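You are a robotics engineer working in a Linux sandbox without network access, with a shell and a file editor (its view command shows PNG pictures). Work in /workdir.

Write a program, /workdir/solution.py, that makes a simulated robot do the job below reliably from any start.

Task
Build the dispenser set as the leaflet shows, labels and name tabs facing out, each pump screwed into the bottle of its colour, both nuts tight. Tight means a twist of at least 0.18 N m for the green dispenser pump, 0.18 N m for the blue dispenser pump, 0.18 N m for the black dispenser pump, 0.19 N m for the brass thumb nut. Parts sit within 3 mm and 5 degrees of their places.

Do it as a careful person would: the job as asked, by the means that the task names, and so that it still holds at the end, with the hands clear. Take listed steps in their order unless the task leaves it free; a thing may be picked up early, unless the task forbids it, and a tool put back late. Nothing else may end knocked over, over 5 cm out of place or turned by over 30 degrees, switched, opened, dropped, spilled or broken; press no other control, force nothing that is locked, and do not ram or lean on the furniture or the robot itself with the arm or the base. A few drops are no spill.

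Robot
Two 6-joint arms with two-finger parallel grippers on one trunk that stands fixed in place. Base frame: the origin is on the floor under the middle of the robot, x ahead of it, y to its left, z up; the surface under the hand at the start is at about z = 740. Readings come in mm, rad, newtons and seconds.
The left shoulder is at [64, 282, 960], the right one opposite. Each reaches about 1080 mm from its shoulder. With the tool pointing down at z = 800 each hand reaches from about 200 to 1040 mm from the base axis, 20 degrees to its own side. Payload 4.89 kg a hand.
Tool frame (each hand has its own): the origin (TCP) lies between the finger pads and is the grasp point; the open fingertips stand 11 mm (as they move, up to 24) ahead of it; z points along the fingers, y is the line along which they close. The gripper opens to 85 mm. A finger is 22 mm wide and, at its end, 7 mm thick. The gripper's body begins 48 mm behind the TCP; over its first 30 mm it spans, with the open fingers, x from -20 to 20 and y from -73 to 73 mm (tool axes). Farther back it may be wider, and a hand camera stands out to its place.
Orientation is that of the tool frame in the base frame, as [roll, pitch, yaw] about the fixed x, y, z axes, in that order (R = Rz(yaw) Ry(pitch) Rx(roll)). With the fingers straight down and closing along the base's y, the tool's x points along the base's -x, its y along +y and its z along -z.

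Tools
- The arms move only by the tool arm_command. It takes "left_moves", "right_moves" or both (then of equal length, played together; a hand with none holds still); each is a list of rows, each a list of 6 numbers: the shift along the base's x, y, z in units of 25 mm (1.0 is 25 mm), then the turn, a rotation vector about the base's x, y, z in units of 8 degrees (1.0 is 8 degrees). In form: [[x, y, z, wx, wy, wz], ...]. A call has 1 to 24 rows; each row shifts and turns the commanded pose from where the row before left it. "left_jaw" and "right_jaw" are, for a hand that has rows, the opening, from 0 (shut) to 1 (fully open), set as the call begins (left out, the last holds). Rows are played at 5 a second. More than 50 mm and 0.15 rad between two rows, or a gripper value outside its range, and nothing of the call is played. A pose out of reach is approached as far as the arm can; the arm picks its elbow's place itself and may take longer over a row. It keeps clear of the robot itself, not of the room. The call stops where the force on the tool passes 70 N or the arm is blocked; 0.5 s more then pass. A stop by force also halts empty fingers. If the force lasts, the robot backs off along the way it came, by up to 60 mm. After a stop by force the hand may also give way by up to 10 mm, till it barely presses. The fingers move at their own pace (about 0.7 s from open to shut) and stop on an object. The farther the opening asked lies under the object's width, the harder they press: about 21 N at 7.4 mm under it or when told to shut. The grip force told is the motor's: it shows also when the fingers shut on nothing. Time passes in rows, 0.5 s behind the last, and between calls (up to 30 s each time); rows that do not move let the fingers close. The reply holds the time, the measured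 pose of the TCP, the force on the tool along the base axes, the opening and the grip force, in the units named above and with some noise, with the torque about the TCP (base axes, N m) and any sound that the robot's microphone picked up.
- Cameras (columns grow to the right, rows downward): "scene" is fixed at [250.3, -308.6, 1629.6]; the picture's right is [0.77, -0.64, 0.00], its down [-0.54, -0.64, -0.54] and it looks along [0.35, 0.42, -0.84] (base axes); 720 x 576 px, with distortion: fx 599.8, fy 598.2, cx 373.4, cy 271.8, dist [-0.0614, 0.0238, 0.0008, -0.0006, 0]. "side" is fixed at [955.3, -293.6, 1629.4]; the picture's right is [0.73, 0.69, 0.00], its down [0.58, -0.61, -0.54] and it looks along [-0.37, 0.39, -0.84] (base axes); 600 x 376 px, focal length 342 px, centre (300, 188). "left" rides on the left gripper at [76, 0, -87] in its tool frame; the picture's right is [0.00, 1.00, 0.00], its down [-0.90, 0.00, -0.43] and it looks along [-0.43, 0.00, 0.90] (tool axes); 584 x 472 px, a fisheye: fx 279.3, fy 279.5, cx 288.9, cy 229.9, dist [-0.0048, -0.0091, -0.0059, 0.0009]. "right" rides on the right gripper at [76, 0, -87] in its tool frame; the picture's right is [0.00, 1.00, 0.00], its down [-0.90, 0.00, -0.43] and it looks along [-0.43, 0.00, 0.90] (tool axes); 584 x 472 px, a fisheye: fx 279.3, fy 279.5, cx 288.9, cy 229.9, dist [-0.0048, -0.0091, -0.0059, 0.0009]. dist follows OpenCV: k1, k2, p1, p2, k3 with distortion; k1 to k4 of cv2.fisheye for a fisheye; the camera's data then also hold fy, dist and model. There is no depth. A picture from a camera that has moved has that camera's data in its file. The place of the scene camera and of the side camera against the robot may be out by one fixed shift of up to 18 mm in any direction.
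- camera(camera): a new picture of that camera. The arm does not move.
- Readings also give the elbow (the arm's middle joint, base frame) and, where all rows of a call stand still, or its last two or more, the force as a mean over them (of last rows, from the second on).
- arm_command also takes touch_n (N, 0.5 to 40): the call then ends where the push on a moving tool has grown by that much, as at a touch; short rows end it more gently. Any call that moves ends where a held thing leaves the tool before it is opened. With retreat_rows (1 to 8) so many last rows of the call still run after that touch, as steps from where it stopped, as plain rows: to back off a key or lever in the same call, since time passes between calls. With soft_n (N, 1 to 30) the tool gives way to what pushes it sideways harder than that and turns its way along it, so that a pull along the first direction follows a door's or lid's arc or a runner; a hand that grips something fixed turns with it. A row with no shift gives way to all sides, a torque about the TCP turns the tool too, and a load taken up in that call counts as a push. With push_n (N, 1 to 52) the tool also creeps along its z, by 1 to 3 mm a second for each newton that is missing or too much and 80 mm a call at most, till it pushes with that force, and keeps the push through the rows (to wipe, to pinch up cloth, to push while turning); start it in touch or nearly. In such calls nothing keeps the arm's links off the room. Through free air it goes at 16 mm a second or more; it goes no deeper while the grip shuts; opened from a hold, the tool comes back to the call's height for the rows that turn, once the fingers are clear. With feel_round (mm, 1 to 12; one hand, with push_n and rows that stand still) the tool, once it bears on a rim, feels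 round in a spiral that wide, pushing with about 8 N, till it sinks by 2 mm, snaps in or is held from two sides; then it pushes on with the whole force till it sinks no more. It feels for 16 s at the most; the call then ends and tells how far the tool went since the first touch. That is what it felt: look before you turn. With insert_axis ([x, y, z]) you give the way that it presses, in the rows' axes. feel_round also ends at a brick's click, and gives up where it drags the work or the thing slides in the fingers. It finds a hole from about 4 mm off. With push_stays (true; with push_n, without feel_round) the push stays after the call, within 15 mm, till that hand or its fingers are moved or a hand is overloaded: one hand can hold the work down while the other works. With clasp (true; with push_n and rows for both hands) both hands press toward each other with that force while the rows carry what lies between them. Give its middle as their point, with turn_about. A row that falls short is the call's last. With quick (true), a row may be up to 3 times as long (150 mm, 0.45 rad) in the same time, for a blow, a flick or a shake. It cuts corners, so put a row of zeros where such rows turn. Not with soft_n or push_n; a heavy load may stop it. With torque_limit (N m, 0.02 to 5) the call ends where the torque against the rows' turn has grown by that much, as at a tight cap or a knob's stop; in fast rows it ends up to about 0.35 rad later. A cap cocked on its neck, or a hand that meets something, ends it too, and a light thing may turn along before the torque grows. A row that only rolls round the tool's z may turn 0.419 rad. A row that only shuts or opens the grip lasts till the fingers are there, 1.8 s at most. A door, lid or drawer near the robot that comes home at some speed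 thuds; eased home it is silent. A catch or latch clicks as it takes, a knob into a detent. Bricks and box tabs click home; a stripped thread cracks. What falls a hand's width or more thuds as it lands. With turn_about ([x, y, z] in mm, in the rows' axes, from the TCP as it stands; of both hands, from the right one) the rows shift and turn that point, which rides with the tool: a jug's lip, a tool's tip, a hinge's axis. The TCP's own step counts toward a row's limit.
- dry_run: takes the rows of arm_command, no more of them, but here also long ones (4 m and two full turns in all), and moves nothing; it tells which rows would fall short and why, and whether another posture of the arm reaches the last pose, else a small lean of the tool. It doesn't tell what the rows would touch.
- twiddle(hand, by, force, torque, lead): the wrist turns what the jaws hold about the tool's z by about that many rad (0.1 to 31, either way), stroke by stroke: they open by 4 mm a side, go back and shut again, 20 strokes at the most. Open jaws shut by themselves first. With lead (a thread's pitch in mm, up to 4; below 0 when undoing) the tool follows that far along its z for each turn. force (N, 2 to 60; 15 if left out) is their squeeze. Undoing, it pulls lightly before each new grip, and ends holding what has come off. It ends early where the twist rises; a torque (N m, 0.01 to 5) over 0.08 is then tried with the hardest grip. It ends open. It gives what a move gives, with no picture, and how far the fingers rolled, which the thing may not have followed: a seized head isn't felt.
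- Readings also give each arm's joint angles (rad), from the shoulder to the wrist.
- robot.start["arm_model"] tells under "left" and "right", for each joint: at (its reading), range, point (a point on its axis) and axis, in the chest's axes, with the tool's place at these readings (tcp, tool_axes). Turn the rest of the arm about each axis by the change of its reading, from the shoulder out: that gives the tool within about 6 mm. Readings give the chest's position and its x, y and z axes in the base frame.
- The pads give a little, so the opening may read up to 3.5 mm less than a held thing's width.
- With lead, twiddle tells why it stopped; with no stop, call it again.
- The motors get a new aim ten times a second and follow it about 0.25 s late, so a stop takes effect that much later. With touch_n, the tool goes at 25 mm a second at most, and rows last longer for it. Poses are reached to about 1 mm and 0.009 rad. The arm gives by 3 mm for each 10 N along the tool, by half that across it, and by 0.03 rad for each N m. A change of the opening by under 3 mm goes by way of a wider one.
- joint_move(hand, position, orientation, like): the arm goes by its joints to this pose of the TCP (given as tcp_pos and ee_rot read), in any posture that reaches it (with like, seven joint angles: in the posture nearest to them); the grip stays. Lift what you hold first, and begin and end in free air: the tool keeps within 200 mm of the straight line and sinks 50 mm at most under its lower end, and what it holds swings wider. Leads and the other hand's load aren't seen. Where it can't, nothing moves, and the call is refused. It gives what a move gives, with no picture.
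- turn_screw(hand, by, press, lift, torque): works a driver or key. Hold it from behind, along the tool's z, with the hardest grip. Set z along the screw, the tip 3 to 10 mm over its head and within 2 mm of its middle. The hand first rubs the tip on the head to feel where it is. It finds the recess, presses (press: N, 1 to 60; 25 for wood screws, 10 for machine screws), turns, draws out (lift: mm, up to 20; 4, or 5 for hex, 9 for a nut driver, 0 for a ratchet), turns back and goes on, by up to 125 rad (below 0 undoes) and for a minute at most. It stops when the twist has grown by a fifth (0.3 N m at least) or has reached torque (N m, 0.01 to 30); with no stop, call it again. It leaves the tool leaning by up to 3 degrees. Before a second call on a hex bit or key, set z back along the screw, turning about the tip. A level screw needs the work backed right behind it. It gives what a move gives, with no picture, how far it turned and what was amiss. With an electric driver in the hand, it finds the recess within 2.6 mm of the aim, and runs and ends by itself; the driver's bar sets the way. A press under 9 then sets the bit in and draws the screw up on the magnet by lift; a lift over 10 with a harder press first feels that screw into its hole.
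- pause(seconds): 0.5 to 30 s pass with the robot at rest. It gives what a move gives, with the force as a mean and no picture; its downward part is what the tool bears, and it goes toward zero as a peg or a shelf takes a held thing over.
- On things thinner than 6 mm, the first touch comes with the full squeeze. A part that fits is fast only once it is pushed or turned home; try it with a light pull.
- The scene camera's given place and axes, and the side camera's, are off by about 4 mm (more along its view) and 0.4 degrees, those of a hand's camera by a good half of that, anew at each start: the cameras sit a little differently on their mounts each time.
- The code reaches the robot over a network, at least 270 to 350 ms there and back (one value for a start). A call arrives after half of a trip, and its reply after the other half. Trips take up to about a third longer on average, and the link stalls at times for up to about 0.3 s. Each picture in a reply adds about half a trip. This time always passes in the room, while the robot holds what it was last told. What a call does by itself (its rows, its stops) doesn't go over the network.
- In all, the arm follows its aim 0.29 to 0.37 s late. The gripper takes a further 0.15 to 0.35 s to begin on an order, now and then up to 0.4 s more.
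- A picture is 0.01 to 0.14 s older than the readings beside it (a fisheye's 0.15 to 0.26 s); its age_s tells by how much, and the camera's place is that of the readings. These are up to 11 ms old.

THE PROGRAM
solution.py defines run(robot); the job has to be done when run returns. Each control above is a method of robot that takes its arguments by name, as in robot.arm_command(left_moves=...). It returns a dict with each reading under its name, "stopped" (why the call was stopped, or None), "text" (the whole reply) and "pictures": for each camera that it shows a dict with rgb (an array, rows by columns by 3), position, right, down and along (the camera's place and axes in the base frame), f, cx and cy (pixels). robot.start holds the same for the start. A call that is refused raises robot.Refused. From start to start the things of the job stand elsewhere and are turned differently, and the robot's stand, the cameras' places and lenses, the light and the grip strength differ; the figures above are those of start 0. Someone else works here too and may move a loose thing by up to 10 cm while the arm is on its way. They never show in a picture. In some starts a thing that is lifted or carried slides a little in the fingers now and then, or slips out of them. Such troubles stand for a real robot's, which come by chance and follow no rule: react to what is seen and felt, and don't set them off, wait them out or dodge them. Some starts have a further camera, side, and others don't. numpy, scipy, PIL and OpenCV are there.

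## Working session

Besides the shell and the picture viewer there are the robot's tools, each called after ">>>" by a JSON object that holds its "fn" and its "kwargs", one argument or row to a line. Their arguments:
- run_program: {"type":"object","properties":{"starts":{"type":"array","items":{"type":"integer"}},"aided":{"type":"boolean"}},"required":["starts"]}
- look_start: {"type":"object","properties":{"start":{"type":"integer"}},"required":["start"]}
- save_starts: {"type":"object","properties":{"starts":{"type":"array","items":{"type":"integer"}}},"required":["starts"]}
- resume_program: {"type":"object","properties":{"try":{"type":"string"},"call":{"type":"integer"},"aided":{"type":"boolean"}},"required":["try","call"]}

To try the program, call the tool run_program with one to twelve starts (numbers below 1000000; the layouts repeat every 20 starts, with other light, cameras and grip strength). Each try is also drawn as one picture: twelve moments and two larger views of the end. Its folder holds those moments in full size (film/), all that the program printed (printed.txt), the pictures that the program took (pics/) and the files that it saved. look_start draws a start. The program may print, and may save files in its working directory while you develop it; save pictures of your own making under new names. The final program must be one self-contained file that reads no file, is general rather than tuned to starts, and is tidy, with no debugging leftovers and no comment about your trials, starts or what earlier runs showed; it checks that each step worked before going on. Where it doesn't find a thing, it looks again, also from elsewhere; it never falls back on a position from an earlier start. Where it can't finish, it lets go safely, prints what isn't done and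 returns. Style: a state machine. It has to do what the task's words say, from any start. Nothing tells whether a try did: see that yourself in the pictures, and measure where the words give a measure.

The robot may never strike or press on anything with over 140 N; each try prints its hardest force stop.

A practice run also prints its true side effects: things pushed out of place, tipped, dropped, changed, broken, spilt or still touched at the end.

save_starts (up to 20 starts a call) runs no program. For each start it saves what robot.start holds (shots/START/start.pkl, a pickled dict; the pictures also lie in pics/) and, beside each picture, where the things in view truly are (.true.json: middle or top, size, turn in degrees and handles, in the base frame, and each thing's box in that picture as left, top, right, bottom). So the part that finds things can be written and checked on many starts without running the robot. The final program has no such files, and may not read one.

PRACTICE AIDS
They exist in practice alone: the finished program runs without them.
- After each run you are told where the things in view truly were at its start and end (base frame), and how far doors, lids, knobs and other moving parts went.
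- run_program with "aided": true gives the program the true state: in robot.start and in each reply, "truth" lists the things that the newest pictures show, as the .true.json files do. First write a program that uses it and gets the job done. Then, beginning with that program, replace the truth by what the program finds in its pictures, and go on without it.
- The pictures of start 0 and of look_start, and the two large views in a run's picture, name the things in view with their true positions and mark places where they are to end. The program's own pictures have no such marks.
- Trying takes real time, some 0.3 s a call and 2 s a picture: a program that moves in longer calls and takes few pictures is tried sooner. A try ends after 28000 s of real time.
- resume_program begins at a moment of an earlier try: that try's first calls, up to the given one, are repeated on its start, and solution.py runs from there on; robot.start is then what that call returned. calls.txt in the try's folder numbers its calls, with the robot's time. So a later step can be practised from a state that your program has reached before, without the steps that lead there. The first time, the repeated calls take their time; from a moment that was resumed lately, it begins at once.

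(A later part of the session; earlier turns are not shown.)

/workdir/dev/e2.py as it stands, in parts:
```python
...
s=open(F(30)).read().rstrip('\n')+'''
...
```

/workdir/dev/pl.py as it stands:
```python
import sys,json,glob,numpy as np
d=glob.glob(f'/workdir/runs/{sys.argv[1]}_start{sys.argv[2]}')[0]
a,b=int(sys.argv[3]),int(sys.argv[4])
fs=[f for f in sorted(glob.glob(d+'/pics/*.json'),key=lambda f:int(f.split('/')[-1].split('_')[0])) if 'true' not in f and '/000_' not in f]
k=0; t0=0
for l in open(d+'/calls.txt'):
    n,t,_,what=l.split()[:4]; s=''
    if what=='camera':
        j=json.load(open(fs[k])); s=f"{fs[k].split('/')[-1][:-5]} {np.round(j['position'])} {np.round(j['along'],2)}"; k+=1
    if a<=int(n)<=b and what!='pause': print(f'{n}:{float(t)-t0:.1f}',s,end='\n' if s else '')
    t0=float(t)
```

View /workdir/v/a.png

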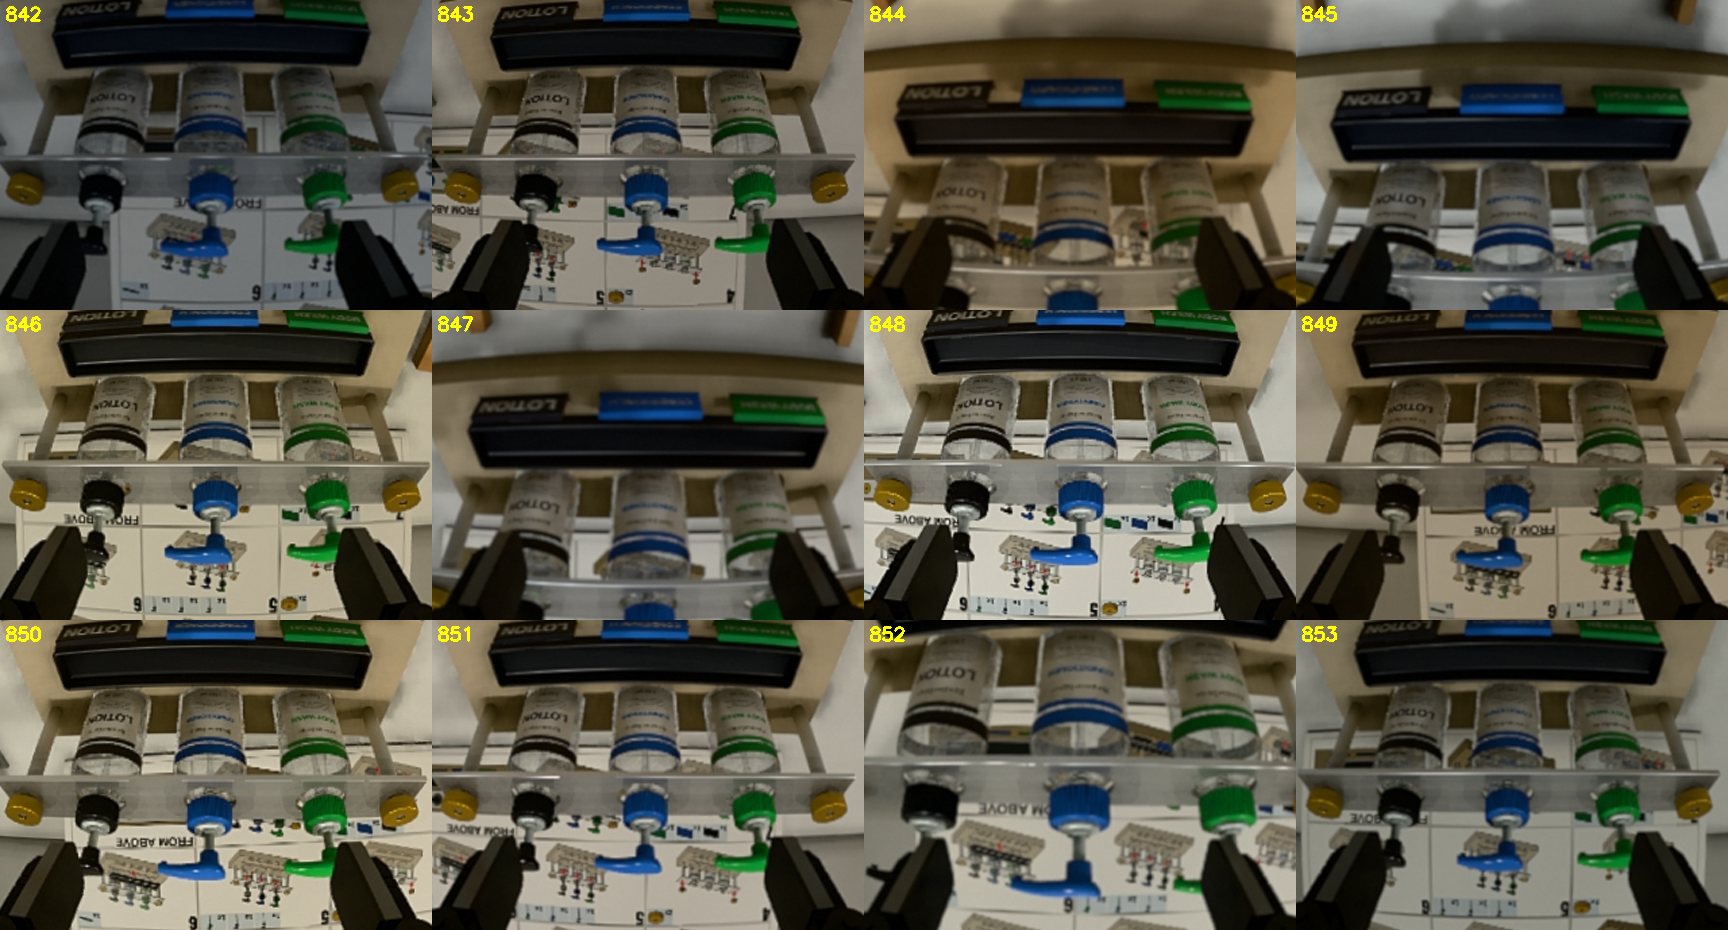

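```bash
cd /workdir; python3 - <<'E'
import cv2,numpy as np
d='runs/034_start853/pics/'
import glob
ims=[]
for n in (348,357,401,440):
    im=cv2.imread(glob.glob(d+f'{n}_*.png')[0])[170:350,200:380]; im=cv2.resize(im,None,fx=2.4,fy=2.4,interpolation=cv2.INTER_CUBIC); cv2.putText(im,str(n),(5,20),0,.6,(0,255,255),2); ims.append(im)
cv2.imwrite('v/a.png',np.hstack(ims))
E
python3 dev/pl.py 034 849 60 775 | sed -E 's/^(([0-9]+):[0-9.]+ )+/\2 /' | awk '{printf "%s|", $0} END{print ""}' | sed -E 's/ \[[^]]*\]\|/|/g; s/\. +/ /g; s/\[ */[/g; s/_left/L/g; s/_right/R/g' | cut -c1-3000;  python3 dev/pl.py 034 852 60 901 | sed -E 's/^(([0-9]+):[0-9.]+ )+/\2 /' | awk '{printf "%s|", $0} END{print ""}' | sed -E 's/ \[[^]]*\]\|/|/g; s/\. +/ /g; s/\[ */[/g; s/_left/L/g; s/_right/R/g' | cut -c1-3600
```

```text
60 077L [512 46 907.]|63 081L [568 120 907.]|67 086L [622 403 978.]|70 090L [494 276 978.]|73 093L [621 147 977.]|76 097L [644 203 1000.]|86 109L [635 54 999.]|95 120L [494 59 931.]|98 123L [471 -22 930.]|101 126L [492 -104 931.]|105 131L [535 487 978.]|108 135L [406 360 977.]|111 138L [534 231 977.]|114 142L [458 349 1000.]|123 152L [635 -26 1000.]|134 164L [492 132 930.]|137 167L [471 50 930.]|140 171L [492 -32 930.]|144 175L [661 498 977.]|147 179L [534 370 977.]|150 182L [661 242 978.]|153 185L [584 371 999.]|163 197L [634 198 999.]|172 207L [492 204 931.]|175 210L [471 122 931.]|178 213L [493 40 931.]|183 219R [466 -30 891.]|191 228R [635 -24 1006.]|200 237R [553 132 1018.]|203 241R [520 50 1020.]|206 244R [554 -31 1020.]|209 247R [493 132 930.]|212 250R [471 50 931.]|215 253R [493 -32 930.]|220 259L [543 -60 886.]|233 273L [493 132 930.]|236 276L [470 51 930.]|239 280L [492 -32 930.]|243 284L [581 296 1034.]|246 287L [511 194 1034.]|249 290L [562 42 1005.]|253 295L [586 329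 969.]|256 298L [484 228 967.]|259 301L [586 143 931.]|264 307R [570 153 888.]|271 314R [577 130 1026.]|280 324R [576 130 1010.]|330 377R [553 258 1032.]|333 380R [520 178 1031.]|336 383R [554 98 1031.]|342 390L [413 -90 886.]|349 397L [570 -40 1028.]|357 405L [569 -40 1010.]|423 475L [554 2 1032.]|426 478L [521 -77 1032.]|429 481L [555 -159 1031.]|433 485R [543 -157 1035.]|441 493R [631 -97 1112.]|449 502R [630 -97 1046.]|483 537R [555 59 1031.]|486 540R [521 -22 1032.]|489 543R [554 -103 1032.]|492 546R [493 60 931.]|495 549R [472 -21 931.]|498 553R [494 -104 931.]|503 558L [473 -159 1035.]|513 568L [630 -26 1112.]|522 578L [630 -26 1046.]|558 615L [554 132 1032.]|561 618L [520 51 1031.]|564 621L [554 -31 1031.]|567 624L [493 131 931.]|570 627L [472 49 931.]|574 631L [465 -48 953.]|578 635R [614 -153 1036.]|587 645R [630 46 1111.]|596 654R [629 43 1045.]|629 688R [554 203 1032.]|632 691R [521 123 1032.]|635 694R [553 42 1031.]|638 697R [494 203 930.]|641 700R [471 122 930.]|645 704R [464 24 954.]|650 709L [250 144 859.]|657 717L [483 157 906.]|671 731L [491 147 971.]|674 734L [473 50 938.]|678 738L [492 -47 969.]|682 742L [279 263 905.]|690 750L [481 -21 931.]|701 762L [477 58 944.]|704 765L [443 -22 944.]|707 768L [477 -103 945.]|711 772L [358 255 906.]|718 779L [482 50 931.]|728 789L [476 130 945.]|731 792L [443 50 944.]|734 795L [476 -31 944.]|738 799L [319 259 905.]|746 808L [481 122 932.]|757 819L [476 203 944.]|760 822L [443 122 945.]|763 825L [476 40 944.]|767 829L [460 151 987.]|770 832L [429 49 987.]|773 835L [460 -51 986.]|775 |
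60 077L [717 -51 907.]|63 081L [773 22 907.]|67 086L [600 417 977.]|70 090L [472 290 977.]|73 093L [599 161 977.]|78 100R [583 197 983.]|87 111R [836 -217 984.]|101 127R [693 -41 930.]|104 130R [671 -122 931.]|107 134R [694 -204 932.]|111 139L [830 393 978.]|114 142L [702 266 977.]|117 146L [829 136 977.]|120 149L [756 252 1000.]|130 161L [836 -103 1014.]|139 171L [693 31 930.]|142 174L [672 -50 931.]|145 177L [694 -132 931.]|149 182L [813 306 978.]|152 185L [684 180 976.]|155 189L [813 51 977.]|158 192L [779 248 1001.]|168 204L [836 -55 998.]|179 216L [693 102 930.]|182 219L [671 21 930.]|185 222L [694 -61 931.]|190 228R [660 -193 891.]|198 237R [835 -125 1004.]|212 252R [755 30 1020.]|215 255R [721 -50 1020.]|218 258R [754 -131 1020.]|221 261R [694 33 930.]|224 264R [672 -51 931.]|227 268R [694 -133 931.]|231 272R [681 -179 866.]|245 287R [694 31 931.]|248 290R [672 -51 931.]|251 293R [694 -132 930.]|255 298R [666 -142 1034.]|258 301R [595 -243 1034.]|261 304R [667 -346 1034.]|265 308R [718 -142 934.]|269 313R [619 -228 971.]|272 316R [721 -312 936.]|277 322L [608 -159 809.]|285 330L [656 48 930.]|292 337L [635 124 931.]|295 341L [552 40 932.]|298 344L [636 -44 932.]|301 347L [566 68 888.]|310 357L [761 91 1027.]|319 366L [761 91 1011.]|371 421L [753 159 1031.]|374 424L [721 78 1032.]|377 427L [755 -3 1032.]|381 432R [511 -149 886.]|390 441R [762 -192 1025.]|400 451R [761 -192 1010.]|452 506R [754 -99 1033.]|455 509R [721 -178 1032.]|458 512R [755 -259 1032.]|461 515R [774 -252 1034.]|470 525R [829 -196 1112.]|477 532R [833 -197 1046.]|517 573R [754 -41 1032.]|520 577R [722 -122 1031.]|523 580R [755 -202 1032.]|526 583R [694 -40 930.]|529 586R [672 -122 930.]|532 589R [693 -204 932.]|536 593R [704 -229 1018.]|545 602R [829 -146 1094.]|558 616R [829 -145 1028.]|595 654R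 [754 30 1031.]|598 657R [722 -50 1032.]|601 660R [755 -131 1032.]|604 663R [693 30 931.]|607 666R [671 -50 930.]|611 670R [666 -148 954.]|624 684R [694 30 930.]|627 687R [673 -50 932.]|631 691R [665 -149 953.]|635 695R [844 -217 999.]|644 704R [829 -88 1077.]|653 714R [829 -88 1010.]|694 756L [755 102 1031.]|697 759L [720 22 1032.]|700 762L [755 -59 1032.]|703 765L [694 104 930.]|706 768L [671 22 930.]|710 772L [665 -78 952.]|715 777R [449 -151 859.]|721 783R [563 33 930.]|724 787R [481 -54 928.]|727 790R [565 -138 929.]|731 794L [473 81 860.]|739 802L [682 57 904.]|753 816L [692 47 971.]|756 819L [674 -50 938.]|760 823L [692 -147 970.]|766 830R [545 172 906.]|774 838R [679 -124 932.]|788 852R [677 -42 944.]|791 855R [644 -122 946.]|794 858R [676 -204 945.]|798 862L [620 166 904.]|805 870L [682 -50 930.]|815 880L [677 30 945.]|818 883L [643 -49 943.]|821 886L [676 -131 944.]|825 890L [581 172 906.]|833 898L [682 22 932.]|843 908L [676 104 944.]|846 911L [643 21 944.]|849 914L [677 -59 944.]|853 918L [661 51 987.]|856 921L [629 -50 987.]|859 924L [662 -151 988.]|863 929L [755 31 1031.]|866 932L [721 -52 1032.]|869 935L [732 -154 1004.]|872 938L [665 47 954.]|875 941L [672 -51 930.]|879 945L [665 -150 953.]|892 958R [666 49 952.]|895 961R [671 -49 929.]|899 965R [665 -147 954.]|901 |
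```

View /workdir/v/a.png

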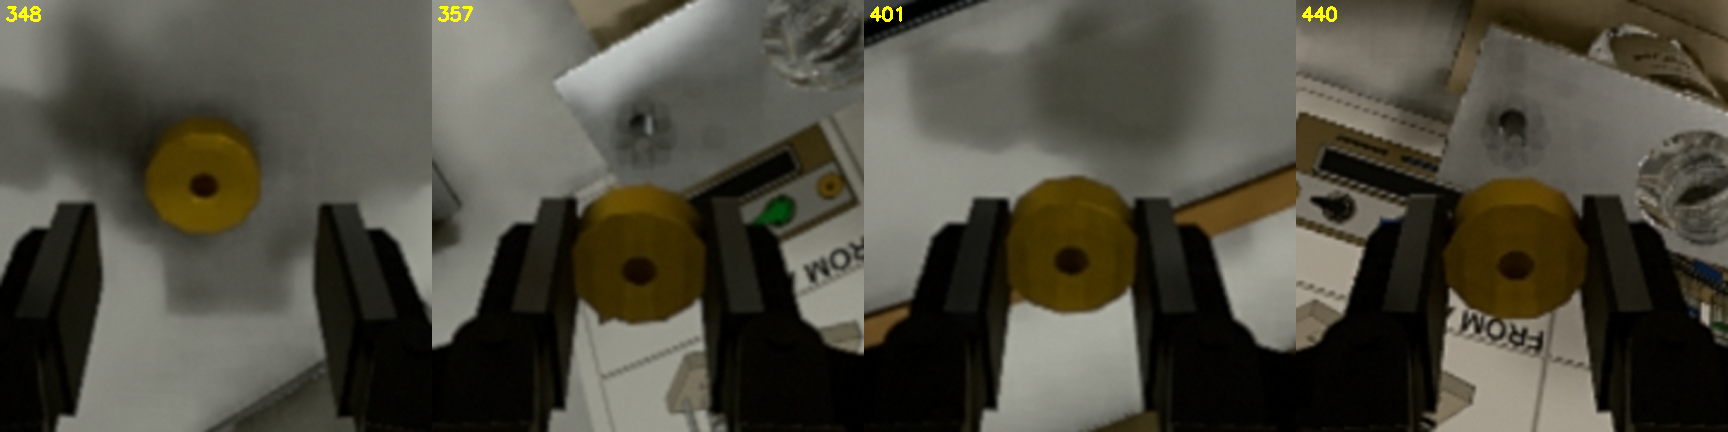

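```bash
cd /workdir; dev/build dev "import hooks; logged.HOOK=hooks.One; logged.LIMIT=420; logged.RESUME=('033_start912',608)"
```

```text
(no output)
```

>>> {"fn": "resume_program", "kwargs": {
  "try": "033_start912",
  "call": 608,
  "aided": true
}}

```text
start 912: the program ran to its end; ended at 1908 s after 125 calls; force stops 0; side effects: none; picture: runs/035_start912/film.png
truly, at the start (base frame, mm): body wash bottle middle [812.0, 179.0, 804.0], turned 113.0 degrees; green name tab middle [656.0, 161.0, 759.0], turned -97.0 degrees; conditioner bottle middle [828.0, 265.0, 804.0], turned -172.0 degrees; blue name tab middle [696.0, 157.0, 759.0], turned -97.0 degrees; lotion bottle middle [600.0, 289.0, 804.0], turned -99.0 degrees; black name tab middle [616.0, 166.0, 759.0], turned -97.0 degrees; locking bar middle [659.0, -116.0, 756.0], turned -88.0 degrees; drip trough middle [566.0, -36.0, 748.0], turned -95.0 degrees; green dispenser pump middle [842.0, -329.0, 811.0], turned -91.0 degrees; blue dispenser pump middle [702.0, -326.0, 811.0], turned -91.0 degrees; black dispenser pump middle [772.0, -328.0, 811.0], turned -91.0 degrees; brass thumb nut middle [569.0, -193.0, 747.0], turned 52.0 degrees; brass thumb nut middle [755.0, -242.0, 747.0], turned -161.0 degrees; blue dispenser pump head middle [702.0, -332.0, 896.0], slid to -0.0 (shut 0.0, open 11.0); tab block middle [656.0, 161.0, 747.0], turned -97.0 degrees; lever handle middle [794.0, 441.0, 791.0], turned -90.0 degrees
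truly, at the end (base frame, mm): body wash bottle middle [835.0, 21.0, 810.0], turned -90.0 degrees; green name tab middle [656.0, 161.0, 759.0], turned -97.0 degrees; conditioner bottle middle [664.0, 71.0, 804.0], turned 180.0 degrees; blue name tab middle [696.0, 157.0, 759.0], turned -97.0 degrees; lotion bottle middle [835.0, -122.0, 810.0], turned -90.0 degrees; black name tab middle [616.0, 166.0, 759.0], turned -97.0 degrees; locking bar middle [835.0, -50.0, 856.0], turned -90.0 degrees; drip trough middle [566.0, -36.0, 748.0], turned -95.0 degrees; green dispenser pump middle [843.0, -330.0, 811.0], turned -91.0 degrees; blue dispenser pump middle [702.0, -326.0, 811.0], turned -91.0 degrees; black dispenser pump middle [835.0, -122.0, 822.0], turned 84.0 degrees; brass thumb nut middle [835.0, -178.0, 871.0], turned 48.0 degrees; brass thumb nut middle [835.0, 78.0, 871.0], turned -81.0 degrees; grid frame middle [615.0, -705.0, 754.0], turned -90.0 degrees; card reader middle [595.0, 460.0, 747.0], turned -94.0 degrees; switch module middle [640.0, -530.0, 757.0], turned -87.0 degrees
truly, parts that move: blue dispenser pump head slides from 0 (shut) to 11 (open) mm: -0 at the start, -0 to -0 on the way, -0 at the end; black dispenser pump head slides from 0 (shut) to 11 (open) mm: -0 at the start, -0 to -0 on the way, -0 at the end; green dispenser pump head slides from 0 (shut) to 11 (open) mm: -0 at the start, -0 to -0 on the way, -0 at the end
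Not done: black pump, green pump, drip trough, black name tab, blue name tab, green name tab.
calls 733 real 305 cpu 115
```

```bash
cd /workdir; cat >> dev/hooks.py <<'E'
class AllDrops(Drops):
    P=(.3,.3,.3,.3,.5,.4,.45,.45,.45,.4,.4,.4,.4); MOST=10
    def place(s):
        try: return super().place()
        finally: s.force=False
E
dev/build dev "import hooks; logged.HOOK=hooks.AllDrops; logged.LIMIT=1900"
```

```text
(no output)
```

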